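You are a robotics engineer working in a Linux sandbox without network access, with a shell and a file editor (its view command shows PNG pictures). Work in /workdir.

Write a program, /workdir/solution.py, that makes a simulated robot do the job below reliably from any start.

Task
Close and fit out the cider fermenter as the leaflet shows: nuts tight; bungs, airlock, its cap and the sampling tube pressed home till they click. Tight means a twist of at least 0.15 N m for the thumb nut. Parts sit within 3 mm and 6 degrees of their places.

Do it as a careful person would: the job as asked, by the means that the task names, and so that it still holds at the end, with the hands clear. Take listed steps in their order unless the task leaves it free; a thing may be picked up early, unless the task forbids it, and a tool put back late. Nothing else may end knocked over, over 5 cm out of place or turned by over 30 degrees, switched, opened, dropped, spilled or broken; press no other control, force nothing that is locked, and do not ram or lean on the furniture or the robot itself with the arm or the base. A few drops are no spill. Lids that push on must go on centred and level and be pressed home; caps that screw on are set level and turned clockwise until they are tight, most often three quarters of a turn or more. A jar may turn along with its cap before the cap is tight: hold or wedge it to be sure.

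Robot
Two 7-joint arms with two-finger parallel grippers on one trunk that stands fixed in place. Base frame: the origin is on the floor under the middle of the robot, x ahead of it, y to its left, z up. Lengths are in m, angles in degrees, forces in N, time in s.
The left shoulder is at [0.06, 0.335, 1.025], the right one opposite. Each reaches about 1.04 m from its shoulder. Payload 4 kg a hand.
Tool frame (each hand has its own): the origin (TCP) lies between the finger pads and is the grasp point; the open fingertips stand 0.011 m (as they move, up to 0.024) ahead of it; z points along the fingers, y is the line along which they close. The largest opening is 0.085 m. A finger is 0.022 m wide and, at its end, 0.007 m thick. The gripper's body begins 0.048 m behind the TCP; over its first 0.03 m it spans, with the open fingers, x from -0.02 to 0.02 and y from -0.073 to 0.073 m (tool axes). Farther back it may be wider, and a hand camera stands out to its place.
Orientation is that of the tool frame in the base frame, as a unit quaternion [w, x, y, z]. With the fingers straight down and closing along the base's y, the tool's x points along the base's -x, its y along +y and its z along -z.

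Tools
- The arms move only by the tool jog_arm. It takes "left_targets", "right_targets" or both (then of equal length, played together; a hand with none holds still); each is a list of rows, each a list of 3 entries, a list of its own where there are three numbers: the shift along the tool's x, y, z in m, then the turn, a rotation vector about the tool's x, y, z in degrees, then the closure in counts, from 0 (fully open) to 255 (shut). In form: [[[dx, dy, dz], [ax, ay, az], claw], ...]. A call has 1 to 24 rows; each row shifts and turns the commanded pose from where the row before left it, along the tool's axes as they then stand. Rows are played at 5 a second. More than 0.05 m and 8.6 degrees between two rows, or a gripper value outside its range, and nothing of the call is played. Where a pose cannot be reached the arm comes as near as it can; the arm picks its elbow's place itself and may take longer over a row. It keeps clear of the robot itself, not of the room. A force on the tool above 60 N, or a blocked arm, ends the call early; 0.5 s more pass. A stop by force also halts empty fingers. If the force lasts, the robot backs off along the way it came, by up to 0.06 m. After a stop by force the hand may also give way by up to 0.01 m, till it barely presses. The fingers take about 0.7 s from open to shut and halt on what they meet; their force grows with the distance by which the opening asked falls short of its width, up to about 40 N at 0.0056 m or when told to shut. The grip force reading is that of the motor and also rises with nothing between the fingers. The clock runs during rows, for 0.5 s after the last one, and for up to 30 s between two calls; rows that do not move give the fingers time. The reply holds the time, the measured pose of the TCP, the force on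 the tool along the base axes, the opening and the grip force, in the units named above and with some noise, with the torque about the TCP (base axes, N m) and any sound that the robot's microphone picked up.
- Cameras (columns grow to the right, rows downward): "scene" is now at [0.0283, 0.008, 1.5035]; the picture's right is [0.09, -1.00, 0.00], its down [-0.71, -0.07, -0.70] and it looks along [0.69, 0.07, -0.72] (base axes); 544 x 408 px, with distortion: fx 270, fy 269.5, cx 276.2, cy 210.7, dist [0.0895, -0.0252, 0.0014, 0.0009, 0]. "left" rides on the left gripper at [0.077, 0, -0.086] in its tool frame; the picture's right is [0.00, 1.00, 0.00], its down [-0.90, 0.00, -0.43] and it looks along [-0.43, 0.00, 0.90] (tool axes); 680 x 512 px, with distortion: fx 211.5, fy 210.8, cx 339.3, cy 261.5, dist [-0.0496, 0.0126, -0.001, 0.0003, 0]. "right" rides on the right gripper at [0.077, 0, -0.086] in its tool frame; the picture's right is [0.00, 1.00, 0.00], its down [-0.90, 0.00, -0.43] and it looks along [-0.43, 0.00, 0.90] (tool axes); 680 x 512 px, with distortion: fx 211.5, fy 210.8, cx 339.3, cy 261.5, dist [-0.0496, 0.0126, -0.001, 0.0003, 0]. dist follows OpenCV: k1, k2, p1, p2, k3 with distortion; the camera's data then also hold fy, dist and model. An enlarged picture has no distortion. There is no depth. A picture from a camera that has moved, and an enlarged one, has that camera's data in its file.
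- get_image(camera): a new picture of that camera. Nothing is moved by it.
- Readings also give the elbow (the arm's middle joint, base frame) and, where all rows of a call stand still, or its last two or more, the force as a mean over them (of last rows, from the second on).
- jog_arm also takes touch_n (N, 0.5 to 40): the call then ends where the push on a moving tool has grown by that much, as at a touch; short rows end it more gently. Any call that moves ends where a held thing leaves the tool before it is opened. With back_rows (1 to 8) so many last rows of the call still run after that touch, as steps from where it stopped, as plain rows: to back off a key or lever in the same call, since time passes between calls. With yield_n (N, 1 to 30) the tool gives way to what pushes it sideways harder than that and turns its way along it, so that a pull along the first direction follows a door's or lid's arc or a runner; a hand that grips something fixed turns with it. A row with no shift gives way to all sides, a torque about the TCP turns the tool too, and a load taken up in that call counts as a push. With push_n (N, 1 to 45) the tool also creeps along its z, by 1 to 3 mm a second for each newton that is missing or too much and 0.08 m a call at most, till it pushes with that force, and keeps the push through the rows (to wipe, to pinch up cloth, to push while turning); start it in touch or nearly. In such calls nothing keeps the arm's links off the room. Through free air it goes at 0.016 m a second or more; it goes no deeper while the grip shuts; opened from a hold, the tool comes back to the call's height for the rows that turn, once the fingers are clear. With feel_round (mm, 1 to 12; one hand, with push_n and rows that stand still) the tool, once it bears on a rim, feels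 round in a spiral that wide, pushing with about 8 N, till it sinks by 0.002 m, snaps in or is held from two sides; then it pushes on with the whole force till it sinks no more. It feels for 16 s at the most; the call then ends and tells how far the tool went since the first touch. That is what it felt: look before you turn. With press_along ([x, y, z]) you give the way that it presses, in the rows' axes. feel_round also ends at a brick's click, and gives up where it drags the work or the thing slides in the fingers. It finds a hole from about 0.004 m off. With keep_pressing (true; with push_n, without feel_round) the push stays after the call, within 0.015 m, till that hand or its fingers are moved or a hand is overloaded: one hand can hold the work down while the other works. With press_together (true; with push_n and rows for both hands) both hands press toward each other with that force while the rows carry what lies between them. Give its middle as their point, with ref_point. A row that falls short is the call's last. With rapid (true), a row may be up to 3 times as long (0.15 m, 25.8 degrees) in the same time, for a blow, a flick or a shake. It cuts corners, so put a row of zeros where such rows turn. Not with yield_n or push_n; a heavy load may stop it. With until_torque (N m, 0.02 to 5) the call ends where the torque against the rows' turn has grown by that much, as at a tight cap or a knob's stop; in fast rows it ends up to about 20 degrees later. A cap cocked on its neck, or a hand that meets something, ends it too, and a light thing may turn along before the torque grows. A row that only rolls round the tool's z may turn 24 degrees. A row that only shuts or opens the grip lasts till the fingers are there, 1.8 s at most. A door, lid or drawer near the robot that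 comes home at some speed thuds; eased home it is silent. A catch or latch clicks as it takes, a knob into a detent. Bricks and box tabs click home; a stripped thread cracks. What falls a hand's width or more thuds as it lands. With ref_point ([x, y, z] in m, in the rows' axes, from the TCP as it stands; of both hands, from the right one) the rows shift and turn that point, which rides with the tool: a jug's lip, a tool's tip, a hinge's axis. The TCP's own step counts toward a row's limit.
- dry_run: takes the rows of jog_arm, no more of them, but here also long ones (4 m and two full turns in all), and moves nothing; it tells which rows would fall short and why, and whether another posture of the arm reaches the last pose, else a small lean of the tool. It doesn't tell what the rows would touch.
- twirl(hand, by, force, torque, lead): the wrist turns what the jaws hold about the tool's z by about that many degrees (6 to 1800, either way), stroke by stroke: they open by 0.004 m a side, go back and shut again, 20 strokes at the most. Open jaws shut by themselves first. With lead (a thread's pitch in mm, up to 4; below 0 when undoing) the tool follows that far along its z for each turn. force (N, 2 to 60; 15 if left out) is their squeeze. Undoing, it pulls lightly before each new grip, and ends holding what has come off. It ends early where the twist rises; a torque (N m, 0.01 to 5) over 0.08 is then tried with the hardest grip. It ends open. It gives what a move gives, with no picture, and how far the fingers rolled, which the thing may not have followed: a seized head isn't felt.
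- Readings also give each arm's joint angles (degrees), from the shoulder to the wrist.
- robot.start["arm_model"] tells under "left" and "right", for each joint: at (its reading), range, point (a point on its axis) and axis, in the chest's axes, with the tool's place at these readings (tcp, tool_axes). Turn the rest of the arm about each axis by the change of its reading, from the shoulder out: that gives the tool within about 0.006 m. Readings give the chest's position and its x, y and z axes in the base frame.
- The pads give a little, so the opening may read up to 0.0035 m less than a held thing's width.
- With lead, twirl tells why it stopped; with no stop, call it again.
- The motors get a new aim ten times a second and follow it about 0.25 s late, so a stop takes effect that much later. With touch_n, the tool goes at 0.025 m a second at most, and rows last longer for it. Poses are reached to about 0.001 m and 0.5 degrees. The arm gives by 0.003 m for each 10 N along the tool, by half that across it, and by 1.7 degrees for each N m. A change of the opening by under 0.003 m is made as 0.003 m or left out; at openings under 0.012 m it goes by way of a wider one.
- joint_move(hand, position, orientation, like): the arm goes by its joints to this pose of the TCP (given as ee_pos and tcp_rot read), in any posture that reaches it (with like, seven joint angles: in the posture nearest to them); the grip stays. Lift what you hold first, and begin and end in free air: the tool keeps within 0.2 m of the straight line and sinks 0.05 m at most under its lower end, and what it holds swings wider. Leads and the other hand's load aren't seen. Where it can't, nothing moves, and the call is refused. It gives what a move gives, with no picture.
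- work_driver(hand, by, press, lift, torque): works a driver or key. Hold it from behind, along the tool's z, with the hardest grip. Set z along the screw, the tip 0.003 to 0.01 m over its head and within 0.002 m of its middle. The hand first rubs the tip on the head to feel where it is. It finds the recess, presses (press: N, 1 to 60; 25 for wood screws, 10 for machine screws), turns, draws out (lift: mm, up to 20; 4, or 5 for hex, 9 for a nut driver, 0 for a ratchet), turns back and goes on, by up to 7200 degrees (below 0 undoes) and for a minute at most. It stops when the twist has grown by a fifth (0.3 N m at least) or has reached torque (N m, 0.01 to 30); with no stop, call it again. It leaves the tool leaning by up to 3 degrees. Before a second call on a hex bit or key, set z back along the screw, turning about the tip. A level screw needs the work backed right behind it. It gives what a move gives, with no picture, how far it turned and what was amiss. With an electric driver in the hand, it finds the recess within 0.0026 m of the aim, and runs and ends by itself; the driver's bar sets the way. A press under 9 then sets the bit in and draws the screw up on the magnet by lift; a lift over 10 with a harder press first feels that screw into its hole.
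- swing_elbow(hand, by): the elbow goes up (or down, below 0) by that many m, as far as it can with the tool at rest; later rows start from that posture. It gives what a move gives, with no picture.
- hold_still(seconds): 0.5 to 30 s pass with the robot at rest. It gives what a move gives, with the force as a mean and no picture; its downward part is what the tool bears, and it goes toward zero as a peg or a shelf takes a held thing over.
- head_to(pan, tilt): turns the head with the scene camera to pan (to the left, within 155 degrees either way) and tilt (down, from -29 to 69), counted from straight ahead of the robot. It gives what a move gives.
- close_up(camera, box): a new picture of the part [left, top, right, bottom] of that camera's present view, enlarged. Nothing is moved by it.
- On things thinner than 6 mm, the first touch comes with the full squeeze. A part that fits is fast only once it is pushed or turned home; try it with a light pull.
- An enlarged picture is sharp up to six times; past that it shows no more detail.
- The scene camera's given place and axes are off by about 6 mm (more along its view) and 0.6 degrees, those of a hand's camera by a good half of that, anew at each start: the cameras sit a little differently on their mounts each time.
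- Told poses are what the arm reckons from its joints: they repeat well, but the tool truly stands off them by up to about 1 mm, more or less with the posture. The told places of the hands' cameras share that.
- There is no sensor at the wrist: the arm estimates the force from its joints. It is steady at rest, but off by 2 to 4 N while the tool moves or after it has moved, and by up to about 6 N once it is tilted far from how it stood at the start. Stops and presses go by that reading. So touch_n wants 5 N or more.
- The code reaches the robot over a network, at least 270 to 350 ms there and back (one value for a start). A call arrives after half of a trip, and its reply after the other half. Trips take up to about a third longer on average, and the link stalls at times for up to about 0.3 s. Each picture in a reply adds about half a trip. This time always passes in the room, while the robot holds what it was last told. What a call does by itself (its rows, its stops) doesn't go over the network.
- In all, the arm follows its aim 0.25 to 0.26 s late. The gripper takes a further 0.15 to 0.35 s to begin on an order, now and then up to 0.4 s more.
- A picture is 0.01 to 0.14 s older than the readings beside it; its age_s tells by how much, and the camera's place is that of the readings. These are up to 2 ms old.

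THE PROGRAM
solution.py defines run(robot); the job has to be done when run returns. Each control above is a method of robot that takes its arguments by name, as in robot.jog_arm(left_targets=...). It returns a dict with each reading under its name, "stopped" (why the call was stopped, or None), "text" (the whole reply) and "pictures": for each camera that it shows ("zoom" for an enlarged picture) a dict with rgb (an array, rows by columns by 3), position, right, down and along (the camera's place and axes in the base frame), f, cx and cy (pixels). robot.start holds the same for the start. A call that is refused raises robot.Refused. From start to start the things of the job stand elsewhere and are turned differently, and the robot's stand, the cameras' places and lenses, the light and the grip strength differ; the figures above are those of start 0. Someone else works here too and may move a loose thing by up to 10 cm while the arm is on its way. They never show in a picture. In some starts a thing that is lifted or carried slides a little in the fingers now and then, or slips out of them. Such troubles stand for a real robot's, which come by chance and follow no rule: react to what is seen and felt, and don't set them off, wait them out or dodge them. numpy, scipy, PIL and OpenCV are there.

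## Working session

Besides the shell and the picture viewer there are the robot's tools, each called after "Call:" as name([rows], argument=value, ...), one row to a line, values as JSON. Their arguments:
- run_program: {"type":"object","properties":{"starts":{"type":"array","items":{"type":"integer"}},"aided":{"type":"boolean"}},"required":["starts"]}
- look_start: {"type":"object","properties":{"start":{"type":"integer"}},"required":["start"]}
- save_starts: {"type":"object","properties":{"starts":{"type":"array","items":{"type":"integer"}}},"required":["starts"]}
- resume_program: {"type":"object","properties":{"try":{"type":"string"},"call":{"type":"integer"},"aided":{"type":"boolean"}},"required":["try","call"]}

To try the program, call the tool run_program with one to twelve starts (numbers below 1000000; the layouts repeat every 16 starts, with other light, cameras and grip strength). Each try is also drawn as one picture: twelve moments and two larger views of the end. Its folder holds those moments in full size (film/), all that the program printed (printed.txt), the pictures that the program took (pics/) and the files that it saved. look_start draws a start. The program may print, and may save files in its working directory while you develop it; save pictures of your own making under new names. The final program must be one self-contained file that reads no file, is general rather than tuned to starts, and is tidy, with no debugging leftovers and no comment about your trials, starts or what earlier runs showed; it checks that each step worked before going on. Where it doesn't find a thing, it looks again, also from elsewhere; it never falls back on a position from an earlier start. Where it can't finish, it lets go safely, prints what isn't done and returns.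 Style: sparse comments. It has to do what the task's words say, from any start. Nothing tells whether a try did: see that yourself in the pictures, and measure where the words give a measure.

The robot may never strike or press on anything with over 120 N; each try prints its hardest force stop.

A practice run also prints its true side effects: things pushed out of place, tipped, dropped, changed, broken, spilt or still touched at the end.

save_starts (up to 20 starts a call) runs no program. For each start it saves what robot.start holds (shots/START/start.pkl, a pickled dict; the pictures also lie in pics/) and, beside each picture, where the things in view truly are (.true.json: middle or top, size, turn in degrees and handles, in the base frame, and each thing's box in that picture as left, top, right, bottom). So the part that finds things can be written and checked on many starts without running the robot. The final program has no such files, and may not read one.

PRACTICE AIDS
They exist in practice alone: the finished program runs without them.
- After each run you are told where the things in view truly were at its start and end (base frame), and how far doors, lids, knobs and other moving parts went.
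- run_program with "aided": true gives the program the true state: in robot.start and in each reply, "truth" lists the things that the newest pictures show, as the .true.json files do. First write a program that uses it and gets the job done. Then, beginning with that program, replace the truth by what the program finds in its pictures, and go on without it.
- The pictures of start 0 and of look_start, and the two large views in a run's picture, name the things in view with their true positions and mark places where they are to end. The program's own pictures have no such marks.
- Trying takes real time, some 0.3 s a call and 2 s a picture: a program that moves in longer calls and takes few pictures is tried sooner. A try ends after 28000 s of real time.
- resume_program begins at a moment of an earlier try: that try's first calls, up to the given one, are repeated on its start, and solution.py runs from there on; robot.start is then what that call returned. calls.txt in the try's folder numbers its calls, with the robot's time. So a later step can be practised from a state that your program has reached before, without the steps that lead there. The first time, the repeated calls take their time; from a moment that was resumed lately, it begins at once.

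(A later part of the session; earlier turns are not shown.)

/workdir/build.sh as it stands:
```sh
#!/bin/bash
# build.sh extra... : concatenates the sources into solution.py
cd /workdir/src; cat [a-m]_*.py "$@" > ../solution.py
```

```bash
cd /workdir && head -30 runs/037_start132/out.txt; ./lg 037_start132 197 215
```

```text
resumed /workdir/runs/035_start132/ck_185.pkl 399.6 399.6
   find lid [0.7921 0.2836 0.7607] # 192
   locate lid [0.792 0.283 0.761] m0.84 err [0.2 0.1 0.6] tilt 179/179 # 196
   choose lid c6.0 left tilt 130 w11 HO # 196
   seize right ('lid', 0.0284) # 222
   pass_over left 0.0284 # 224
lid right 0.0284 lean 13 491.9
  p[229, 231] place [0.   0.67] sh [0.0, 0.7] part [0.76 0.78] off [ 0.2 -0.1 -0.3] [-0.2 -0.1  0.1] u0.16
  p[233, 234] place [0.42 0.67] sh [0.0, 0.6] part [0.76 0.79] off [-0.  -0.  -0.1] [-0.2 -0.1  0.1] u0.15
  p[237, 238] place [0.66 0.78] sh [0.7, 0.7] part [0.74 0.72] off [ 0.4 -0.5  0.3] [ 0.   0.  -0.1] u0.14
   entered lid [0.6 0.1 0.2]
   inspect lid [241, 242] [0.78 0.81] [1.45 1.92] [0.5 0.4 0.2]
   is_home lid True err [-0.   0.2  0.3] tilt 0/0 # 242
The lid is in place.
== checkpoint lid: call 242 t=527.9 cpu=24
#197 jog left {} rows=2 t=435.4 p=[0.7575, 0.363, 0.9119] q=[-23, 66, -32, 33, -1, 83, -14] F=[-0.3, 1.1, -1.6] gap=0.0215 | 
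#198 jm left {to [0.725, 0.396, 0.821], } rows=0 t=438.2 p=[0.7255, 0.3966, 0.8207] q=[-42, 66, -33, 70, -26, 46, 12] F=[-0.7, 0.2, -1.3] gap=0.0215 | 
#199 jog left {} rows=1 t=439.3 p=[0.7317, 0.3863, 0.8109] q=[-40, 67, -33, 70, -27, 45, 12] F=[-1.3, 0.2, -2.7] gap=0.0215 | 
#200 close_up  {'camera': 'left', 
#201 jog left {} rows=2 t=441.1 p=[0.7398, 0.3742, 0.7967] q=[-38, 68, -33, 69, -27, 44, 12] F=[-0.6, 0.2, -0.1] gap=0.0215 | 
#202 jog left {'touch_n': 7} rows=9 t=443.7 p=[0.7503, 0.3576, 0.7809] q=[-36, 70, -33, 68, -27, 43, 12] F=[-0.6, 0.3, -0.5] gap=0.0215 | 
#203 jog left {} rows=2 t=445.5 p=[0.7514, 0.358, 0.7849] q=[-37, 70, -34, 68, -27, 43, 13] F=[-2.0, -0.1, 3.1] gap=0.0148 | 
#204 jog left {} rows=15 t=449.3 p=[0.75, 0.3583, 0.8993] q=[-36, 59, -32, 66, -27, 51, 3] F=[0.3, -0.1, -3.1] gap=0.0081 | 
#205 jog left {} rows=3 t=450.6 p=[0.7498, 0.3593, 0.9189] q=[-36, 57, -31, 66, -27, 53, 2] F=[-0.4, 0.6, -3.8] gap=0.0081 | 
#206 jog left {} rows=5 t=452.5 p=[0.7196, 0.359, 0.9705] q=[-39, 50, -32, 70, -28, 55, 0] F=[-0.4, -0.1, -3.4] gap=0.0081 | 
#207 jm left {to [0.71, 0.128, 1.09], } rows=0 t=456.5 p=[0.7099, 0.1283, 1.0894] q=[-27, 52, -39, 71, -52, 59, -45] F=[-1.0, -0.3, -2.8] gap=0.0081 | 
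#208 jm left {to [0.638, -0.239, 0.97], } rows=0 t=462.5 p=[0.6377, -0.2391, 0.9694] q=[10, 70, -33, 65, -82, 47, -135] F=[-0.7, 1.6, -2.9] gap=0.0081 | 
#209 jog right {} rows=2 t=464.7 p=[0.5002, -0.52, 1.0999] q=[-97, 23, -77, 97, 0, 50, 41] F=[-1.0, 2.9, -2.3] gap=0.0847 | 
#210 jm right {to [0.559, -0.367, 1.029], } rows=0 t=467.1 p=[0.5597, -0.367, 1.0289] q=[-73, 27, -68, 110, -5, 28, 26] F=[0.6, -2.6, -2.7] gap=0.0847 | 
#211 close_up  {'camera': 'right', 
#212 jm right {to [0.628, -0.361, 1.052], } rows=0 t=469.8 p=[0.6281, -0.3602, 1.0509] q=[-46, 29, -52, 86, 11, 49, 32] F=[-0.3, 2.4, -2.2] gap=0.0847 | 
#213 jm right {to [0.621, -0.318, 1.077], } rows=0 t=473.1 p=[0.6218, -0.3179, 1.0769] q=[2, 37, -23, 54, 34, 95, 32] F=[0.0, 1.2, 0.1] gap=0.0847 | 
#214 close_up  {'camera': 'right', 
#215 close_up  {'camera': 'left', 
```

Call:
resume_program(try="034_start128", call=114, aided=true)

```text
start 128: the program ran to its end; ended at 402 s after 62 calls; force stops 0; side effects: none; picture: runs/038_start128/film.png
truly, at the start (base frame, m): cider fermenter middle [0.728, 0.057, 0.828], turned -101.0 degrees; seal ring middle [0.881, -0.321, 0.752], turned -46.0 degrees; fermenter lid middle [0.805, 0.382, 0.771], turned -90.0 degrees; airlock bell middle [0.708, -0.318, 0.767], turned 42.0 degrees; thermometer middle [0.69, -0.217, 0.761], turned 20.0 degrees; thumb nut middle [0.729, 0.204, 0.749], turned 153.0 degrees; thumb nut middle [0.567, 0.232, 0.749], turned 67.0 degrees; red bung middle [0.666, 0.488, 0.764], turned -90.0 degrees; blue bung middle [0.666, 0.436, 0.764], turned -90.0 degrees; yellow bung middle [0.668, 0.533, 0.753], turned 108.0 degrees; airlock body middle [0.584, 0.055, 0.756], turned -51.0 degrees; airlock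 cap middle [0.728, -0.395, 0.76], turned -177.0 degrees; sampling tube middle [0.714, -0.154, 0.81], turned -76.0 degrees
truly, at the end (base frame, m): cider fermenter middle [0.728, 0.057, 0.828], turned -101.0 degrees; seal ring middle [0.716, 0.06, 0.891], turned -64.0 degrees; fermenter lid middle [0.805, 0.382, 0.771], turned -90.0 degrees; airlock bell middle [0.708, -0.318, 0.767], turned 42.0 degrees; thermometer middle [0.69, -0.217, 0.761], turned 20.0 degrees; thumb nut middle [0.729, 0.204, 0.749], turned 153.0 degrees; thumb nut middle [0.567, 0.232, 0.749], turned 67.0 degrees; red bung middle [0.666, 0.488, 0.764], turned -90.0 degrees; blue bung middle [0.666, 0.436, 0.764], turned -90.0 degrees; yellow bung middle [0.668, 0.533, 0.753], turned 108.0 degrees; airlock body middle [0.584, 0.055, 0.756], turned -51.0 degrees; airlock cap middle [0.728, -0.395, 0.76], turned -177.0 degrees; sampling tube middle [0.714, -0.154, 0.81], turned -76.0 degrees
/workdir/runs/034_start128/ck_114.pkl 0.6449489742782457 266.9 [[0.5522, 0.352, 1.0301], [0.7537, -0.0773, 0.9323]]
seal ring True troubles 2 [] t 402.2 cpu 16
```

```bash
cd /workdir && head -30 runs/038_start128/out.txt; ./lg 038_start128 118 135
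```

```text
resumed /workdir/runs/034_start128/ck_114.pkl 266.9 266.6
   locate seal ring [ 0.804 -0.037  0.748] m0.83 err [-0.2  1.  -1.5] tilt 5/5 # 118
   choose seal ring none # 118
   choose_any seal ring none # 118
   choose seal ring none # 118
   choose_any seal ring c4.2 right tilt 20 w11  # 118
   choose_any seal ring none # 118
   choose_any seal ring c1.8 right tilt 35 w11  # 118
   choose_any seal ring c2.7 right tilt 20 w11  # 118
   choose_any seal ring c2.4 right tilt 27 w11  # 118
   choose_any seal ring c2.0 right tilt 35 w11  # 118
   choose_any seal ring c2.6 right tilt 20 w11  # 118
   choose_any seal ring c1.2 left tilt 45 w11  # 118
   choose_any seal ring c1.7 left tilt 45 w11  # 118
   choose_any seal ring none # 118
   choose_any seal ring none # 118
   choose_any seal ring none # 118
   shove seal ring True # 126
   locate seal ring [ 0.832 -0.036  0.749] m0.75 err [ 0.5  0.9 -0.7] tilt 5/5 # 131
   choose seal ring c5.6 right tilt 20 w11  # 131
   seize right ('seal ring', 0.0104) # 141
seal ring right 0.0104 lean 19 343.9
  p[154, 156] place [0.66 0.66] sh [0.5, 0.6] part [0.8  0.81] off [2.7 0.6 2.6] [0.9 2.4 0. ] u0.14
  p[158, 159] place [0.7  0.72] sh [0.6, 0.6] part [0.79 0.79] off [-0.5 -0.5 -0.5] [-0.1  0.1  0. ] u0.13
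  p[161, 162] place [0.71 0.73] sh [0.6, 0.6] part [0.79 0.78] off [0.4 0.2 0.1] [-0.1 -0.   0. ] u0.13
  p[165, 166] place [0.73 0.73] sh [0.6, 0.6] part [0.77 0.79] off [-0.2  0.  -0.3] [ 0.1  0.1 -0. ] u0.12
   entered seal ring [0.3 2.3 0.2]
   inspect seal ring [169, 170] [0.82 0.75] [1.58 1.83] [ 0.2 -0.3  0.2]
   is_home seal ring True err [-0.5 -0.1 -0.6] tilt 0/0 # 170
The seal ring is in place.
#118 close_up  {'camera': 'right', 
>>    locate seal ring [ 0.804 -0.037  0.748] m0.83 err [-0.2  1.  -1.5] tilt 5/5 # 118
>>    choose seal ring none # 118
>>    choose_any seal ring none # 118
>>    choose seal ring none # 118
>>    choose_any seal ring c4.2 right tilt 20 w11  # 118
>>    choose_any seal ring none # 118
>>    choose_any seal ring c1.8 right tilt 35 w11  # 118
>>    choose_any seal ring c2.7 right tilt 20 w11  # 118
>>    choose_any seal ring c2.4 right tilt 27 w11  # 118
>>    choose_any seal ring c2.0 right tilt 35 w11  # 118
>>    choose_any seal ring c2.6 right tilt 20 w11  # 118
>>    choose_any seal ring c1.2 left tilt 45 w11  # 118
>>    choose_any seal ring c1.7 left tilt 45 w11  # 118
>>    choose_any seal ring none # 118
>>    choose_any seal ring none # 118
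>>    choose_any seal ring none # 118
#119 jog right {} rows=2 t=282.8 p=[0.767, -0.1478, 0.8958] q=[-6, 62, -18, 46, -22, 65, 12] F=[0.6, 0.5, -2.0] gap=0.0 | 
#120 jm right {to [0.788, -0.047, 0.937], } rows=0 t=286.5 p=[0.7873, -0.0474, 0.938] q=[5, 54, -16, 56, -18, 45, -41] F=[0.5, 0.0, -1.3] gap=0.0 | 
#121 jm right {to [0.78, -0.073, 0.865], } rows=0 t=289.1 p=[0.7802, -0.0733, 0.8651] q=[18, 54, 0, 62, -8, 38, -71] F=[1.1, 0.4, -0.4] gap=0.0 | 
#122 jog right {} rows=5 t=290.9 p=[0.8159, -0.0552, 0.7897] q=[19, 65, 1, 51, -8, 37, -72] F=[2.1, 0.2, -0.2] gap=0.0 | 
#123 jog right {'touch_n': 7} rows=9 t=293.5 p=[0.8259, -0.0505, 0.7673] q=[19, 68, 2, 48, -9, 36, -72] F=[0.4, -1.1, -0.7] gap=0.0 | 
#124 jog right {'touch_n': 9} rows=14 t=297.1 p=[0.8626, -0.034, 0.7681] q=[20, 76, 3, 29, -8, 48, -74] F=[-0.1, -1.2, -1.0] gap=0.0 | 
#125 jog right {} rows=1 t=298.3 p=[0.8577, -0.0355, 0.7684] q=[20, 75, 3, 32, -9, 46, -74] F=[0.6, -0.4, -2.6] gap=0.0 | 
#126 jog right {} rows=5 t=300.3 p=[0.8366, -0.0457, 0.8131] q=[19, 67, 3, 42, -8, 43, -73] F=[0.1, 0.2, -1.7] gap=0.0 | 
>>    shove seal ring True # 126
#127 jm right {to [0.807, -0.051, 0.882], } rows=0 t=302.9 p=[0.8071, -0.0506, 0.8817] q=[12, 71, -13, 20, -6, 74, -85] F=[2.7, 0.4, -1.4] gap=0.0 | 
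#128 close_up  {'camera': 'right', 
#129 jm right {to [0.869, -0.173, 0.998], } rows=0 t=306.7 p=[0.8695, -0.1726, 0.9982] q=[14, 56, -13, 40, 37, 56, -45] F=[0.9, -0.7, -1.9] gap=0.0 | 
#130 jm right {to [0.72, -0.076, 0.891], } rows=0 t=311.0 p=[0.7195, -0.0749, 0.8919] q=[13, 44, -21, 96, 102, 23, 8] F=[1.3, -0.9, -0.2] gap=0.0 | 
#131 close_up  {'camera': 'right', 
>>    locate seal ring [ 0.832 -0.036  0.749] m0.75 err [ 0.5  0.9 -0.7] tilt 5/5 # 131
>>    choose seal ring c5.6 right tilt 20 w11  # 131
#132 jog right {} rows=2 t=317.1 p=[0.7196, -0.0753, 0.8907] q=[13, 44, -21, 96, 103, 23, 7] F=[1.7, -1.1, 0.9] gap=0.0207 | 
#133 jm right {to [0.834, -0.032, 1.068], } rows=0 t=320.4 p=[0.8341, -0.0316, 1.0668] q=[9, 42, -19, 75, 65, 5, -8] F=[1.4, -2.2, -0.7] gap=0.0207 | 
#134 jm right {to [0.899, 0.021, 1.327], } rows=0 t=324.7 p=[0.899, 0.0213, 1.3268] q=[11, 48, -27, 55, -4, -25, -12] F=[2.2, 0.5, -0.5] gap=0.0207 | 
#135 jm right {to [0.944, -0.187, 1.25], } rows=0 t=329.2 p=[0.9439, -0.1864, 1.2492] q=[12, 56, -41, 36, -72, -55, -15] F=[0.0, -2.3, 0.9] gap=0.0207 | 
```

```bash
cd /workdir && cp -r src bak/src9 && sed -i "s/^DROP=set(make_fittings())-.*/DROP=set(make_fittings())/" src/x_t10.py && echo "_wrap(Hands,'shove',lambda s,a,r:r)" >> src/x_t10.py && ./build.sh x_log.py x_dev.py x_t10.py; df -h /workdir | tail -1
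```

```text
/dev/vda        252G   16G   66G  20% /
```

Call:
run_program(starts=[136,137,138,139,140,141,142,143], aided=true)

```text
start 136: the program ran to its end; ended at 2561 s after 1026 calls; force stops 0; side effects: wj thermometer is still touched; picture: runs/039_start136/film.png
truly, at the start (base frame, m): cider fermenter middle [0.676, 0.032, 0.828], turned -80.0 degrees; seal ring middle [0.769, -0.368, 0.754], turned 172.0 degrees; fermenter lid middle [0.739, 0.329, 0.771], turned -90.0 degrees; airlock bell middle [0.631, -0.389, 0.767], turned 44.0 degrees; thermometer middle [0.563, -0.222, 0.808], turned 133.0 degrees; thumb nut middle [0.808, 0.152, 0.749], turned 3.0 degrees; thumb nut middle [0.596, 0.184, 0.75], turned 41.0 degrees; red bung middle [0.6, 0.434, 0.764], turned -90.0 degrees; blue bung middle [0.6, 0.382, 0.764], turned -90.0 degrees; yellow bung middle [0.521, 0.393, 0.753], turned -150.0 degrees; airlock body middle [0.743, -0.225, 0.766], turned -115.0 degrees; airlock cap middle [0.532, -0.405, 0.759], turned -170.0 degrees; sampling tube middle [0.672, -0.183, 0.81], turned -90.0 degrees; airlock board middle [0.672, -0.278, 0.78], turned -90.0 degrees
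truly, at the end (base frame, m): cider fermenter middle [0.676, 0.03, 0.828], turned -81.0 degrees; seal ring middle [0.664, 0.029, 0.89], turned -173.0 degrees; fermenter lid middle [0.678, 0.03, 0.904], turned -82.0 degrees; airlock bell middle [0.696, 0.033, 0.964], turned 106.0 degrees; thermometer middle [0.524, 0.513, 1.032], turned -157.0 degrees; thumb nut middle [0.652, 0.111, 0.912], turned -114.0 degrees; thumb nut middle [0.676, -0.053, 0.912], turned 59.0 degrees; red bung middle [0.694, 0.032, 0.914], turned -104.0 degrees; blue bung middle [0.645, 0.052, 0.913], turned -131.0 degrees; yellow bung middle [0.652, -0.001, 0.913], turned -122.0 degrees; airlock body middle [0.694, 0.032, 0.94], turned -145.0 degrees; airlock cap middle [0.694, 0.032, 0.976], turned -130.0 degrees; sampling tube middle [0.672, -0.183, 0.81], turned -90.0 degrees; lid board middle [0.695, 0.329, 0.752], turned -90.0 degrees
failed ['thermometer', 'sampling tube'] troubles 21 [] t 2560.6 cpu 309

start 137: the program ran to its end; ended at 798 s after 335 calls; force stops 0; side effects: none; picture: runs/039_start137/film.png
truly, at the start (base frame, m): cider fermenter middle [0.708, 0.106, 0.828], turned -114.0 degrees; seal ring middle [0.843, -0.249, 0.752], turned -59.0 degrees; fermenter lid middle [0.759, 0.413, 0.771], turned -96.0 degrees; airlock bell middle [0.649, -0.291, 0.767], turned -23.0 degrees; thermometer middle [0.715, -0.144, 0.761], turned 174.0 degrees; thumb nut middle [0.619, 0.274, 0.749], turned -72.0 degrees; thumb nut middle [0.567, 0.302, 0.759], turned 27.0 degrees; red bung middle [0.633, 0.533, 0.764], turned -96.0 degrees; blue bung middle [0.627, 0.482, 0.764], turned -96.0 degrees; yellow bung middle [0.539, 0.546, 0.753],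 turned -69.0 degrees; airlock body middle [0.53, 0.05, 0.756], turned -125.0 degrees; airlock cap middle [0.519, -0.237, 0.757], turned 65.0 degrees; sampling tube middle [0.666, -0.126, 0.81], turned -83.0 degrees; lid board middle [0.715, 0.418, 0.752], turned -96.0 degrees
truly, at the end (base frame, m): cider fermenter middle [0.711, 0.083, 0.828], turned -129.0 degrees; seal ring middle [0.702, 0.091, 0.891], turned 10.0 degrees; fermenter lid middle [0.806, 0.374, 0.767], turned -97.0 degrees; airlock bell middle [0.649, -0.291, 0.767], turned -23.0 degrees; thermometer middle [0.715, -0.144, 0.761], turned 174.0 degrees; thumb nut middle [0.619, 0.274, 0.749], turned -72.0 degrees; thumb nut middle [0.567, 0.302, 0.759], turned 27.0 degrees; red bung middle [0.633, 0.533, 0.764], turned -96.0 degrees; blue bung middle [0.627, 0.482, 0.764], turned -96.0 degrees; yellow bung middle [0.539, 0.546, 0.753], turned -69.0 degrees; airlock body middle [0.53, 0.05, 0.756], turned -125.0 degrees; airlock cap middle [0.519, -0.237, 0.757], turned 65.0 degrees; sampling tube middle [0.666, -0.126, 0.81], turned -83.0 degrees; lid board middle [0.715, 0.418, 0.752], turned -96.0 degrees
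failed ['seal ring', 'lid', 'first nut', 'second nut', 'red bung', 'blue bung', 'yellow bung', 'airlock body', 'bell', 'airlock cap', 'thermometer', 'sampling tube'] troubles 10 [] t 797.5 cpu 163

start 138: the program ran to its end; ended at 2750 s after 1059 calls; force stops 0; side effects: none; picture: runs/039_start138/film.png
truly, at the start (base frame, m): cider fermenter middle [0.66, 0.02, 0.828], turned -90.0 degrees; seal ring middle [0.824, -0.283, 0.754], turned -100.0 degrees; fermenter lid middle [0.776, 0.343, 0.771], turned -89.0 degrees; airlock bell middle [0.554, -0.326, 0.749], turned 107.0 degrees; thermometer middle [0.516, -0.065, 0.798], turned -57.0 degrees; thumb nut middle [0.63, 0.163, 0.749], turned -15.0 degrees; thumb nut middle [0.743, 0.161, 0.749], turned 143.0 degrees; red bung middle [0.634, 0.444, 0.764], turned -89.0 degrees; blue bung middle [0.636, 0.392, 0.764], turned -89.0 degrees; yellow bung middle [0.534, 0.296, 0.753], turned -137.0 degrees; airlock body middle [0.541, 0.031, 0.756], turned -72.0 degrees; airlock cap middle [0.727, -0.438, 0.758], turned 97.0 degrees; sampling tube middle [0.68, -0.196, 0.81], turned -71.0 degrees
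truly, at the end (base frame, m): cider fermenter middle [0.66, 0.019, 0.828], turned -90.0 degrees; seal ring middle [0.647, 0.02, 0.89], turned 99.0 degrees; fermenter lid middle [0.662, 0.02, 0.904], turned -90.0 degrees; airlock bell middle [0.679, 0.019, 0.964], turned 173.0 degrees; thermometer middle [0.632, 0.047, 0.89], turned -65.0 degrees; thumb nut middle [0.647, -0.063, 0.912], turned -71.0 degrees; thumb nut middle [0.648, 0.103, 0.912], turned 116.0 degrees; red bung middle [0.678, 0.02, 0.913], turned -105.0 degrees; blue bung middle [0.632, 0.047, 0.914], turned -142.0 degrees; yellow bung middle [0.632, -0.007, 0.913], turned 53.0 degrees; airlock body middle [0.678, 0.02, 0.94], turned 76.0 degrees; airlock cap middle [0.678, 0.02, 0.975], turned 6.0 degrees; sampling tube middle [0.632, -0.007, 0.897], turned 165.0 degrees
failed [] troubles 13 [] t 2749.7 cpu 344

start 139: the program ran to its end; ended at 3460 s after 1267 calls; force stops 0; side effects: wj thermometer on the floor; wj sampler is still touched; picture: runs/039_start139/film.png
truly, at the start (base frame, m): cider fermenter middle [0.702, -0.005, 0.828], turned -90.0 degrees; seal ring middle [0.781, -0.324, 0.754], turned 85.0 degrees; fermenter lid middle [0.75, 0.338, 0.771], turned -89.0 degrees; airlock bell middle [0.606, -0.36, 0.767], turned -55.0 degrees; thermometer middle [0.731, -0.199, 0.761], turned -29.0 degrees; thumb nut middle [0.758, 0.154, 0.749], turned -140.0 degrees; thumb nut middle [0.674, 0.192, 0.753], turned -19.0 degrees; red bung middle [0.609, 0.441, 0.764], turned -89.0 degrees; blue bung middle [0.61, 0.389, 0.764], turned -89.0 degrees; yellow bung middle [0.545, 0.351, 0.753], turned 180.0 degrees; airlock body middle [0.624, -0.238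, 0.766], turned -85.0 degrees; airlock cap middle [0.586, -0.436, 0.76], turned -100.0 degrees; sampling tube middle [0.672, -0.193, 0.81], turned -86.0 degrees; airlock board middle [0.678, -0.288, 0.78], turned -86.0 degrees
truly, at the end (base frame, m): cider fermenter middle [0.7, -0.005, 0.828], turned -89.0 degrees; seal ring middle [0.687, -0.005, 0.89], turned -5.0 degrees; fermenter lid middle [0.702, -0.006, 0.904], turned -90.0 degrees; airlock bell middle [0.719, -0.005, 0.964], turned 37.0 degrees; thermometer middle [0.327, -1.464, 0.011], turned -93.0 degrees; thumb nut middle [0.687, 0.078, 0.912], turned -75.0 degrees; thumb nut middle [0.689, -0.088, 0.912], turned 56.0 degrees; red bung middle [0.719, -0.005, 0.913], turned -67.0 degrees; blue bung middle [0.672, 0.021, 0.913], turned -71.0 degrees; yellow bung middle [0.673, -0.033, 0.913], turned 69.0 degrees; airlock body middle [0.719, -0.005, 0.94], turned -179.0 degrees; airlock cap middle [0.718, -0.005, 0.975], turned -91.0 degrees; sampling tube middle [0.545, 0.507, 1.067], turned -103.0 degrees; lid board middle [0.705, 0.338, 0.752], turned -89.0 degrees
failed ['thermometer', 'sampling tube'] troubles 23 [] t 3459.4 cpu 768

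start 140: the program ran to its end; ended at 2641 s after 1048 calls; force stops 0; side effects: none; picture: runs/039_start140/film.png
truly, at the start (base frame, m): cider fermenter middle [0.66, 0.02, 0.828], turned -90.0 degrees; seal ring middle [0.795, -0.365, 0.754], turned 164.0 degrees; fermenter lid middle [0.755, 0.336, 0.771], turned -88.0 degrees; airlock bell middle [0.623, -0.312, 0.767], turned 95.0 degrees; thermometer middle [0.75, -0.14, 0.756], turned 32.0 degrees; thumb nut middle [0.683, 0.16, 0.749], turned 158.0 degrees; thumb nut middle [0.526, 0.225, 0.749], turned 170.0 degrees; red bung middle [0.612, 0.436, 0.764], turned -88.0 degrees; blue bung middle [0.614, 0.384, 0.764], turned -88.0 degrees; yellow bung middle [0.52, 0.46, 0.753], turned -63.0 degrees; airlock body middle [0.939, -0.212, 0.756], turned 180.0 degrees; airlock cap middle [0.607, -0.374, 0.762], turned -97.0 degrees; sampling tube middle [0.697, -0.212, 0.81], turned -92.0 degrees
truly, at the end (base frame, m): cider fermenter middle [0.66, 0.019, 0.828], turned -90.0 degrees; seal ring middle [0.648, 0.02, 0.89], turned 151.0 degrees; fermenter lid middle [0.661, 0.02, 0.904], turned -90.0 degrees; airlock bell middle [0.678, 0.019, 0.964], turned -143.0 degrees; thermometer middle [0.631, 0.046, 0.89], turned -173.0 degrees; thumb nut middle [0.648, 0.103, 0.912], turned -174.0 degrees; thumb nut middle [0.648, -0.063, 0.912], turned -55.0 degrees; red bung middle [0.678, 0.02, 0.913], turned -57.0 degrees; blue bung middle [0.632, 0.047, 0.913], turned 83.0 degrees; yellow bung middle [0.632, -0.007, 0.913], turned 22.0 degrees; airlock body middle [0.678, 0.02, 0.94], turned -165.0 degrees; airlock cap middle [0.678, 0.02, 0.975], turned -74.0 degrees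; sampling tube middle [0.632, -0.007, 0.897], turned 116.0 degrees
failed [] troubles 13 [] t 2640.5 cpu 323

start 141: the program ran to its end; ended at 2886 s after 1097 calls; force stops 0; side effects: none; picture: runs/039_start141/film.png
truly, at the start (base frame, m): cider fermenter middle [0.713, 0.056, 0.828], turned -97.0 degrees; seal ring middle [0.79, -0.456, 0.754], turned 47.0 degrees; fermenter lid middle [0.794, 0.325, 0.771], turned -90.0 degrees; airlock bell middle [0.675, -0.354, 0.767], turned -159.0 degrees; thermometer middle [0.828, -0.184, 0.756], turned -33.0 degrees; thumb nut middle [0.579, 0.237, 0.749], turned 139.0 degrees; thumb nut middle [0.684, -0.118, 0.749], turned 104.0 degrees; red bung middle [0.655, 0.43, 0.764], turned -90.0 degrees; blue bung middle [0.655, 0.378, 0.764], turned -90.0 degrees; yellow bung middle [0.627, 0.484, 0.753], turned -98.0 degrees; airlock body middle [0.582, -0.11, 0.756], turned -71.0 degrees; airlock cap middle [0.613, -0.367, 0.762], turned 37.0 degrees; sampling tube middle [0.748, -0.216, 0.81], turned -98.0 degrees
truly, at the end (base frame, m): cider fermenter middle [0.714, 0.056, 0.828], turned -98.0 degrees; seal ring middle [0.702, 0.058, 0.89], turned 41.0 degrees; fermenter lid middle [0.716, 0.055, 0.904], turned -98.0 degrees; airlock bell middle [0.733, 0.053, 0.964], turned -91.0 degrees; thermometer middle [0.691, 0.086, 0.891], turned 14.0 degrees; thumb nut middle [0.714, 0.14, 0.912], turned -154.0 degrees; thumb nut middle [0.691, -0.025, 0.912], turned -24.0 degrees; red bung middle [0.733, 0.053, 0.913], turned 178.0 degrees; blue bung middle [0.691, 0.086, 0.914], turned 97.0 degrees; yellow bung middle [0.683, 0.033, 0.913], turned -15.0 degrees; airlock body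 middle [0.733, 0.053, 0.94], turned 90.0 degrees; airlock cap middle [0.733, 0.053, 0.975], turned 40.0 degrees; sampling tube middle [0.683, 0.033, 0.897], turned 48.0 degrees
failed [] troubles 16 [] t 2885.3 cpu 388

start 142: the program ran to its end; ended at 3973 s after 1510 calls; force stops 0; side effects: wj thumb nut1 on the floor; picture: runs/039_start142/film.png
truly, at the start (base frame, m): cider fermenter middle [0.69, 0.145, 0.828], turned -91.0 degrees; seal ring middle [0.83, -0.278, 0.754], turned 120.0 degrees; fermenter lid middle [0.751, 0.426, 0.771], turned -94.0 degrees; airlock bell middle [0.511, -0.228, 0.757], turned -25.0 degrees; thermometer middle [0.925, -0.136, 0.751], turned 1.0 degrees; thumb nut middle [0.659, 0.302, 0.759], turned 102.0 degrees; thumb nut middle [0.575, 0.288, 0.752], turned 37.0 degrees; red bung middle [0.619, 0.541, 0.764], turned -94.0 degrees; blue bung middle [0.615, 0.489, 0.764], turned -94.0 degrees; yellow bung middle [0.518, 0.55, 0.753], turned 100.0 degrees; airlock body middle [0.675, -0.03, 0.756], turned 37.0 degrees; airlock cap middle [0.595, -0.268, 0.762], turned -118.0 degrees; sampling tube middle [0.72, -0.12, 0.81], turned -99.0 degrees; airlock board middle [0.706, -0.214, 0.78], turned -99.0 degrees; lid board middle [0.707, 0.429, 0.752], turned -94.0 degrees
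truly, at the end (base frame, m): cider fermenter middle [0.69, 0.145, 0.828], turned -91.0 degrees; seal ring middle [0.679, 0.145, 0.891], turned -159.0 degrees; fermenter lid middle [0.693, 0.144, 0.905], turned -91.0 degrees; airlock bell middle [0.71, 0.144, 0.964], turned 73.0 degrees; thermometer middle [1.178, 0.079, 0.761], turned 75.0 degrees; thumb nut middle [0.677, 0.062, 0.912], turned -60.0 degrees; thumb nut middle [0.146, 0.202, 0.011], turned 21.0 degrees; red bung middle [0.709, 0.144, 0.914], turned -173.0 degrees; blue bung middle [0.664, 0.172, 0.914], turned -106.0 degrees; yellow bung middle [0.662, 0.118, 0.913], turned 68.0 degrees; airlock body middle [0.709, 0.144, 0.94], turned -96.0 degrees; airlock cap middle [0.709, 0.144, 0.975], turned -46.0 degrees; sampling tube middle [0.662, 0.118, 0.897], turned -43.0 degrees; lid board middle [0.707, 0.429, 0.752], turned -94.0 degrees
failed ['first nut', 'thermometer'] troubles 22 [] t 3973.0 cpu 994

start 143: the program ran to its end; ended at 3674 s after 1287 calls; force stops 0; side effects: wj airlock on the floor; picture: runs/039_start143/film.png
truly, at the start (base frame, m): cider fermenter middle [0.666, 0.131, 0.828], turned -87.0 degrees; seal ring middle [0.79, -0.196, 0.754], turned 30.0 degrees; fermenter lid middle [0.731, 0.422, 0.771], turned -91.0 degrees; airlock bell middle [0.664, -0.358, 0.749], turned 178.0 degrees; thermometer middle [0.59, -0.094, 0.758], turned -7.0 degrees; thumb nut middle [0.831, 0.249, 0.749], turned -5.0 degrees; thumb nut middle [0.632, 0.272, 0.749], turned 16.0 degrees; red bung middle [0.592, 0.528, 0.764], turned -91.0 degrees; blue bung middle [0.592, 0.476, 0.764], turned -91.0 degrees; yellow bung middle [0.592, 0.424, 0.764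], turned -91.0 degrees; airlock body middle [0.561, -0.036, 0.756], turned 75.0 degrees; airlock cap middle [0.624, -0.266, 0.762], turned 134.0 degrees; sampling tube middle [0.709, -0.099, 0.81], turned -85.0 degrees; lid board middle [0.686, 0.422, 0.752], turned -91.0 degrees
truly, at the end (base frame, m): cider fermenter middle [0.658, 0.134, 0.828], turned -87.0 degrees; seal ring middle [0.646, 0.134, 0.89], turned 38.0 degrees; fermenter lid middle [0.66, 0.134, 0.904], turned -87.0 degrees; airlock bell middle [0.664, -0.358, 0.749], turned 178.0 degrees; thermometer middle [0.629, 0.16, 0.89], turned 28.0 degrees; thumb nut middle [0.642, 0.216, 0.912], turned 91.0 degrees; thumb nut middle [0.651, 0.051, 0.912], turned 144.0 degrees; red bung middle [0.677, 0.135, 0.914], turned 10.0 degrees; blue bung middle [0.629, 0.16, 0.913], turned -126.0 degrees; yellow bung middle [0.632, 0.106, 0.913], turned -111.0 degrees; airlock body middle [-0.734, 0.541, 0.016], turned 13.0 degrees; airlock cap middle [0.624, -0.266, 0.762], turned 134.0 degrees; sampling tube middle [0.632, 0.106, 0.897], turned 168.0 degrees; lid board middle [0.686, 0.422, 0.752], turned -91.0 degrees
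failed ['airlock body', 'bell', 'airlock cap'] troubles 15 [] t 3673.6 cpu 855
```

```bash
cd /workdir; for s in 136 137 138 139 140 141 142 143; do echo "--- $s"; grep -E "^Trouble|GIVING|shove|^DROP" runs/039_start$s/out.txt | grep -v "slipped out" | sed 's/from \[.*//' | tr '\n' '|' | sed 's/DROP //g' | cut -c1-1200; echo; done
```

```text
--- 136
seal ring |lid |first nut |second nut |red bung |blue bung |yellow bung |airlock body |bell |Trouble: the right arm was stopped on its way: stopped (right hand): the held thing left the tool; the commanded pose is now the measured one.|airlock cap |thermometer |Trouble: the thermometer could not be made out in the fingers.|Trouble: the thermometer could not be made out in the fingers.|Trouble: the thermometer could not be made out in the fingers.|Trouble: the thermometer could not be made out in the fingers.|Trouble: the thermometer could not be made out in the fingers.|GIVING UP thermometer it failed too often|Trouble: the thermometer could not be made out in the fingers.|Trouble: the thermometer could not be made out in the fingers.|Trouble: the thermometer could not be made out in the fingers.|Trouble: the thermometer could not be made out in the fingers.|Trouble: the thermometer could not be made out in the fingers.|GIVING UP sampling tube it failed too often|

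--- 137
seal ring |Trouble: the jar could not be made out.|Trouble: the jar could not be made out.|Trouble: the jar could not be made out.|Trouble: the jar could not be made out.|GIVING UP seal ring it failed too often|Trouble: the seal ring could not be made out in the fingers.|Trouble: the jar could not be made out.|Trouble: the jar could not be made out.|Trouble: the lid does not sit in its place.|lid |GIVING UP lid it failed too often|

--- 138
seal ring |lid |first nut |   shove first nut True # 289|second nut |red bung |blue bung |yellow bung |airlock body |bell |airlock cap |thermometer |sampling tube |Trouble: no clear way for the right arm.|

--- 139
seal ring |lid |first nut |second nut |Trouble: no clear way for the right arm.|      at travel:1327 < stand_off:1998 < shove:2192 < w:2827 < fetch:2126 < install:2641 NoWay call 341|   shove second nut True # 354|red bung |blue bung |Trouble: the yellow bung is not where it was.|yellow bung |airlock body |bell |   shove bell True # 804|Trouble: no clear way for the right arm.|airlock cap |thermometer |Trouble: the thermometer could not be made out.|Trouble: the thermometer could not be made out.|Trouble: the thermometer could not be made out.|Trouble: the left hand finds no place to look from.|GIVING UP thermometer it failed too often|sampling tube |Trouble: no clear way for the left arm.|Trouble: no clear way for the left arm.|Trouble: no clear way for the left arm.|Trouble: no clear way for the left arm.|GIVING UP sampling tube it failed too often|

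--- 140
seal ring |lid |first nut |second nut |red bung |   shove red bung True # 470|blue bung |yellow bung |airlock body |bell |airlock cap |thermometer |sampling tube |

--- 141
seal ring |lid |first nut |second nut |   shove second nut False # 289|Trouble: no grip on the second nut is free and in reach.|   shove second nut False # 296|Trouble: no grip on the second nut is free and in reach.|   shove second nut True # 343|red bung |Trouble: the right hand has no room to start from.|blue bung |yellow bung |Trouble: the right hand has no room to start from.|airlock body |bell |airlock cap |thermometer |sampling tube |   shove sampling tube True # 1031|

--- 142
seal ring |lid |first nut |Trouble: the first nut could not be made out.|Trouble: the first nut could not be made out.|Trouble: the first nut could not be made out.|Trouble: the first nut could not be made out.|GIVING UP first nut it failed too often|second nut |red bung |blue bung |yellow bung |airlock body |Trouble: the left arm was stopped on its way: stopped (left hand): the held thing left the tool; the commanded pose is now the measured one.|Trouble: the left arm was stopped on its way: stopped (right hand): the held thing left the tool; the commanded pose is now the measured one.|bell |airlock cap |   shove thermometer False # 1264|Trouble: no grip on the thermometer is free and in reach.|   shove thermometer False # 1269|Trouble: no grip on the thermometer is free and in reach.|   shove thermometer False # 1275|Trouble: no grip on the thermometer is free and in reach.|thermometer |Trouble: the left hand finds no place to look from.|GIVING UP thermometer it failed too often|sampling tube |

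--- 143
seal ring |lid |first nut |Trouble: the left hand has no room to start from.|second nut |red bung |blue bung |yellow bung |airlock body |Trouble: the airlock body was not found.|Trouble: the airlock body was not found.|Trouble: the airlock body was not found.|Trouble: the airlock body was not found.|GIVING UP airlock body it failed too often|thermometer |sampling tube |
```

```bash
cd /workdir && cut -c1-220 runs/039_start137/out.txt | head -70
```

```text
== checkpoint survey: call 52 t=118.8 cpu=50
   locate seal ring [ 0.843 -0.249  0.751] m0.52 err [ 0.4  0.1 -0.7] tilt 7/7 # 57
   choose seal ring c3.0 right tilt 20 w11  # 57
   seize right ('seal ring', 0.0104) # 65
seal ring right 0.0104 lean 13 180.6
DROP seal ring from [0.791 0.044 0.983] # 69
   truth seal ring [0.763, 0.076, 0.849] 36.0 86
Trouble: the seal ring slipped out of the fingers.
      at check_load:2087 < _dropping:2892 < travel:1325 < stand_off:1998 < bring:2388 < install:2645 Trouble call 73
== checkpoint trouble: call 73 t=188.1 cpu=52
   find seal ring [0.763  0.0771 0.8478] # 119
   locate seal ring [0.763 0.076 0.848] m0.73 err [-0.   0.3 -0.8] tilt 86/86 # 124
   choose seal ring c8.8 right tilt 60 w11  # 124
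   choose_any seal ring none # 124
   seize right ('seal ring', 0.0099) # 132
seal ring right 0.0104 lean 56 350.1
Trouble: the jar could not be made out.
      at register:2331 < measure:2408 < line_up:2433 < enter:2465 < install:2647 JarLost call 148
== checkpoint trouble: call 148 t=384.3 cpu=92
seal ring right 0.0099 lean 60 406.0
Trouble: the jar could not be made out.
      at register:2331 < measure:2408 < line_up:2433 < enter:2465 < install:2647 JarLost call 163
== checkpoint trouble: call 163 t=414.5 cpu=97
seal ring right 0.0099 lean 60 432.7
Trouble: the jar could not be made out.
      at register:2331 < measure:2408 < line_up:2433 < enter:2465 < install:2647 JarLost call 177
== checkpoint trouble: call 177 t=442.3 cpu=102
seal ring right 0.0099 lean 60 460.0
Trouble: the jar could not be made out.
      at register:2331 < measure:2408 < line_up:2433 < enter:2465 < install:2647 JarLost call 191
== checkpoint trouble: call 191 t=470.6 cpu=107
GIVING UP seal ring it failed too often
== checkpoint seal ring: call 198 t=498.0 cpu=108
lid right 0.0099 lean 35 498.0
Trouble: the seal ring could not be made out in the fingers.
      at gauge:2304 < measure:2411 < line_up:2433 < enter:2465 < install:2647 Trouble call 205
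== checkpoint trouble: call 205 t=517.4 cpu=112
lid right 0.0099 lean 60 523.3
Trouble: the jar could not be made out.
      at register:2331 < measure:2408 < line_up:2433 < enter:2465 < install:2647 JarLost call 212
== checkpoint trouble: call 212 t=531.8 cpu=114
lid right 0.0099 lean 60 552.1
Trouble: the jar could not be made out.
      at register:2331 < measure:2408 < line_up:2433 < enter:2465 < install:2647 JarLost call 225
== checkpoint trouble: call 225 t=561.4 cpu=120
lid right 0.0099 lean 60 578.4
  p[236, 238] place [0.15 0.45] sh [3.7, 3.7] part [0.36 0.55] off [0.9 3.7 4.7] [ 15.9 -18.9   0.1] u0.18
  p[240, 241] place [0.45 0.5 ] sh [0.3, 0.4] part [0.66 0.37] off [ 0.4 -0.6  0.4] [ 0.1  0.  -0. ] u0.13
  p[243, 244] place [0.46 0.5 ] sh [0.3, 0.1] part [0.71 0.6 ] off [ 0.1 -1.  -0.6] [ 0.2  0.4 -0.1] u0.13
  p[246, 247] place [0.46 0.49] sh [0.3, 0.2] part [0.69 0.66] off [ 0.1 -0.8  0.2] [-0.1  0.   0. ] u0.13
  p[249, 250] place [0.45 0.5 ] sh [0.2, 0.4] part [0.72 0.67] off [-0.1 -0.1 -0.2] [-0.1  0.   0. ] u0.13
  p[253, 254] place [0.35 0.51] sh [0.4, 0.2] part [0.5  0.72] off [-0.1 -0.2  0.4] [ 0.5 -0.1 -0.1] u0.13
   entered seal ring [0.5 1.9 0.3]
   inspect lid [257, 258] [0.   0.68] [0.2  0.21] [ 330.9 -134.1   20.1]
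   inspect lid [260, 264] [0.1  0.19] [0.56 2.  ] [0.4 2.7 0.8]
   find lid [0.7585 0.4132 0.7724] # 305
   is_home lid False err [-0.5  0.2  1.4] tilt 0/0 # 305
Trouble: the lid does not sit in its place.
      at install:2661 Trouble call 305
== checkpoint trouble: call 305 t=729.1 cpu=153
   locate lid [0.759 0.413 0.772] m0.84 err [0.1 0.2 1.3] tilt 0/0 # 310
   choose lid c0.6 left tilt 8 w30  # 310
   seize left ('lid', 0.0284) # 317
lid left 0.0284 lean 8 763.2
DROP lid from [0.803 0.364 0.962] # 320
   truth fermenter lid [0.806, 0.374, 0.767] -97.0 9
   truth lid board [0.715, 0.418, 0.752] -96.0 0
Trouble: the lid slipped out of the fingers.
      at check_load:2087 < _dropping:2892 < travel:1325 < stand_off:1998 < bring:2388 < install:2645 Trouble call 324
== checkpoint trouble: call 324 t=770.6 cpu=155
```

```bash
cd /workdir && grep -n "DROP thermometer" -B8 -A34 runs/039_start136/out.txt | cut -c1-200
```

```text
283-   press 15 [-1.3, -0.3, 15.6] 1.0 6.0 heard: snap
284-   inspect airlock cap [891, 892] [0.76 0.85] [1.5 2. ] [0.4 1.  0.2]
285-   is_home airlock cap True err [-0.6 -0.4  0. ] tilt 0/1 # 892
286-The airlock cap is clicked home.
287-== checkpoint airlock cap: call 892 t=2250.0 cpu=266
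288-   locate thermometer [ 0.563 -0.222  0.809] m0.69 err [-0.2 -0.3  0.8] tilt 180/180 # 897
289-   choose thermometer c2.7 left tilt 150 w4 HO # 897
290-   seize left ('thermometer', 0.0041) # 905
291:DROP thermometer from [ 0.582 -0.197  0.855] # 909
292-   truth thermometer [0.57, -0.208, 0.811] -179.0 161
293-Trouble: the thermometer could not be made out in the fingers.
294-      at gauge:2304 < pass_over:2257 < w:2827 < take:2105 < fetch:2115 < install:2641 Trouble call 920
295-== checkpoint trouble: call 920 t=2311.6 cpu=274
296-Trouble: the thermometer could not be made out in the fingers.
297-      at gauge:2304 < pass_over:2257 < w:2827 < install:2643 Trouble call 929
298-== checkpoint trouble: call 929 t=2334.1 cpu=278
299-Trouble: the thermometer could not be made out in the fingers.
300-      at gauge:2304 < pass_over:2257 < w:2827 < install:2643 Trouble call 937
301-== checkpoint trouble: call 937 t=2351.4 cpu=282
302-Trouble: the thermometer could not be made out in the fingers.
303-      at gauge:2304 < pass_over:2257 < w:2827 < install:2643 Trouble call 946
304-== checkpoint trouble: call 946 t=2368.9 cpu=285
305-Trouble: the thermometer could not be made out in the fingers.
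306-      at gauge:2304 < pass_over:2257 < w:2827 < install:2643 Trouble call 957
307-== checkpoint trouble: call 957 t=2393.3 cpu=289
308-GIVING UP thermometer it failed too often
309-== checkpoint thermometer: call 963 t=2418.0 cpu=289
310-Trouble: the thermometer could not be made out in the fingers.
311-      at gauge:2304 < pass_over:2257 < w:2827 < install:2643 Trouble call 971
312-== checkpoint trouble: call 971 t=2435.8 cpu=293
313-Trouble: the thermometer could not be made out in the fingers.
314-      at gauge:2304 < pass_over:2257 < w:2827 < install:2643 Trouble call 981
315-== checkpoint trouble: call 981 t=2462.6 cpu=298
316-Trouble: the thermometer could not be made out in the fingers.
317-      at gauge:2304 < pass_over:2257 < w:2827 < install:2643 Trouble call 991
318-== checkpoint trouble: call 991 t=2484.3 cpu=302
319-Trouble: the thermometer could not be made out in the fingers.
320-      at gauge:2304 < pass_over:2257 < w:2827 < install:2643 Trouble call 1001
321-== checkpoint trouble: call 1001 t=2510.6 cpu=305
322-Trouble: the thermometer could not be made out in the fingers.
323-      at gauge:2304 < pass_over:2257 < w:2827 < install:2643 Trouble call 1010
324-== checkpoint trouble: call 1010 t=2529.0 cpu=309
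325-GIVING UP sampling tube it failed too often
```

```bash
cd /workdir && grep -n "DROP sampling" -B3 -A30 runs/039_start139/out.txt | cut -c1-200
```

```text
407-   choose sampling tube c0.2 right tilt 15 w16  # 1202
408-   seize right ('sampling tube', 0.016) # 1209
409-sampling tube right 0.016 lean 15 3309.3
410:DROP sampling tube from [ 0.696 -0.115  1.055] # 1212
411-   truth sampling tube [0.634, -0.088, 0.747] -115.0 87
412-Trouble: the sampling tube slipped out of the fingers.
413-      at check_load:2087 < _dropping:2892 < travel:1325 < stand_off:1998 < bring:2388 < install:2645 Trouble call 1216
414-== checkpoint trouble: call 1216 t=3316.7 cpu=716
415-   find sampling tube [ 0.6332 -0.0883  0.7472] # 1231
416-   locate sampling tube [ 0.634 -0.087  0.746] m0.62 err [-0.4  0.8 -1.2] tilt 87/87 # 1236
417-   choose sampling tube c1.6 left tilt 35 w16  # 1236
418-   seize left ('sampling tube', 0.016) # 1244
419-sampling tube left 0.016 lean 53 3419.5
420-Trouble: no clear way for the left arm.
421-      at travel:1327 < stand_off:1998 < bring:2388 < install:2645 NoWay call 1247
422-== checkpoint trouble: call 1247 t=3423.7 cpu=764
423-sampling tube left 0.016 lean 53 3425.9
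424-Trouble: no clear way for the left arm.
425-      at travel:1327 < stand_off:1998 < bring:2388 < install:2645 NoWay call 1248
426-== checkpoint trouble: call 1248 t=3425.9 cpu=764
427-sampling tube left 0.016 lean 53 3428.4
428-Trouble: no clear way for the left arm.
429-      at travel:1327 < stand_off:1998 < bring:2388 < install:2645 NoWay call 1249
430-== checkpoint trouble: call 1249 t=3428.4 cpu=765
431-sampling tube left 0.016 lean 53 3431.1
432-Trouble: no clear way for the left arm.
433-      at travel:1327 < stand_off:1998 < bring:2388 < install:2645 NoWay call 1250
434-== checkpoint trouble: call 1250 t=3431.1 cpu=766
435-GIVING UP sampling tube it failed too often
436-== checkpoint sampling tube: call 1256 t=3451.9 cpu=768
```

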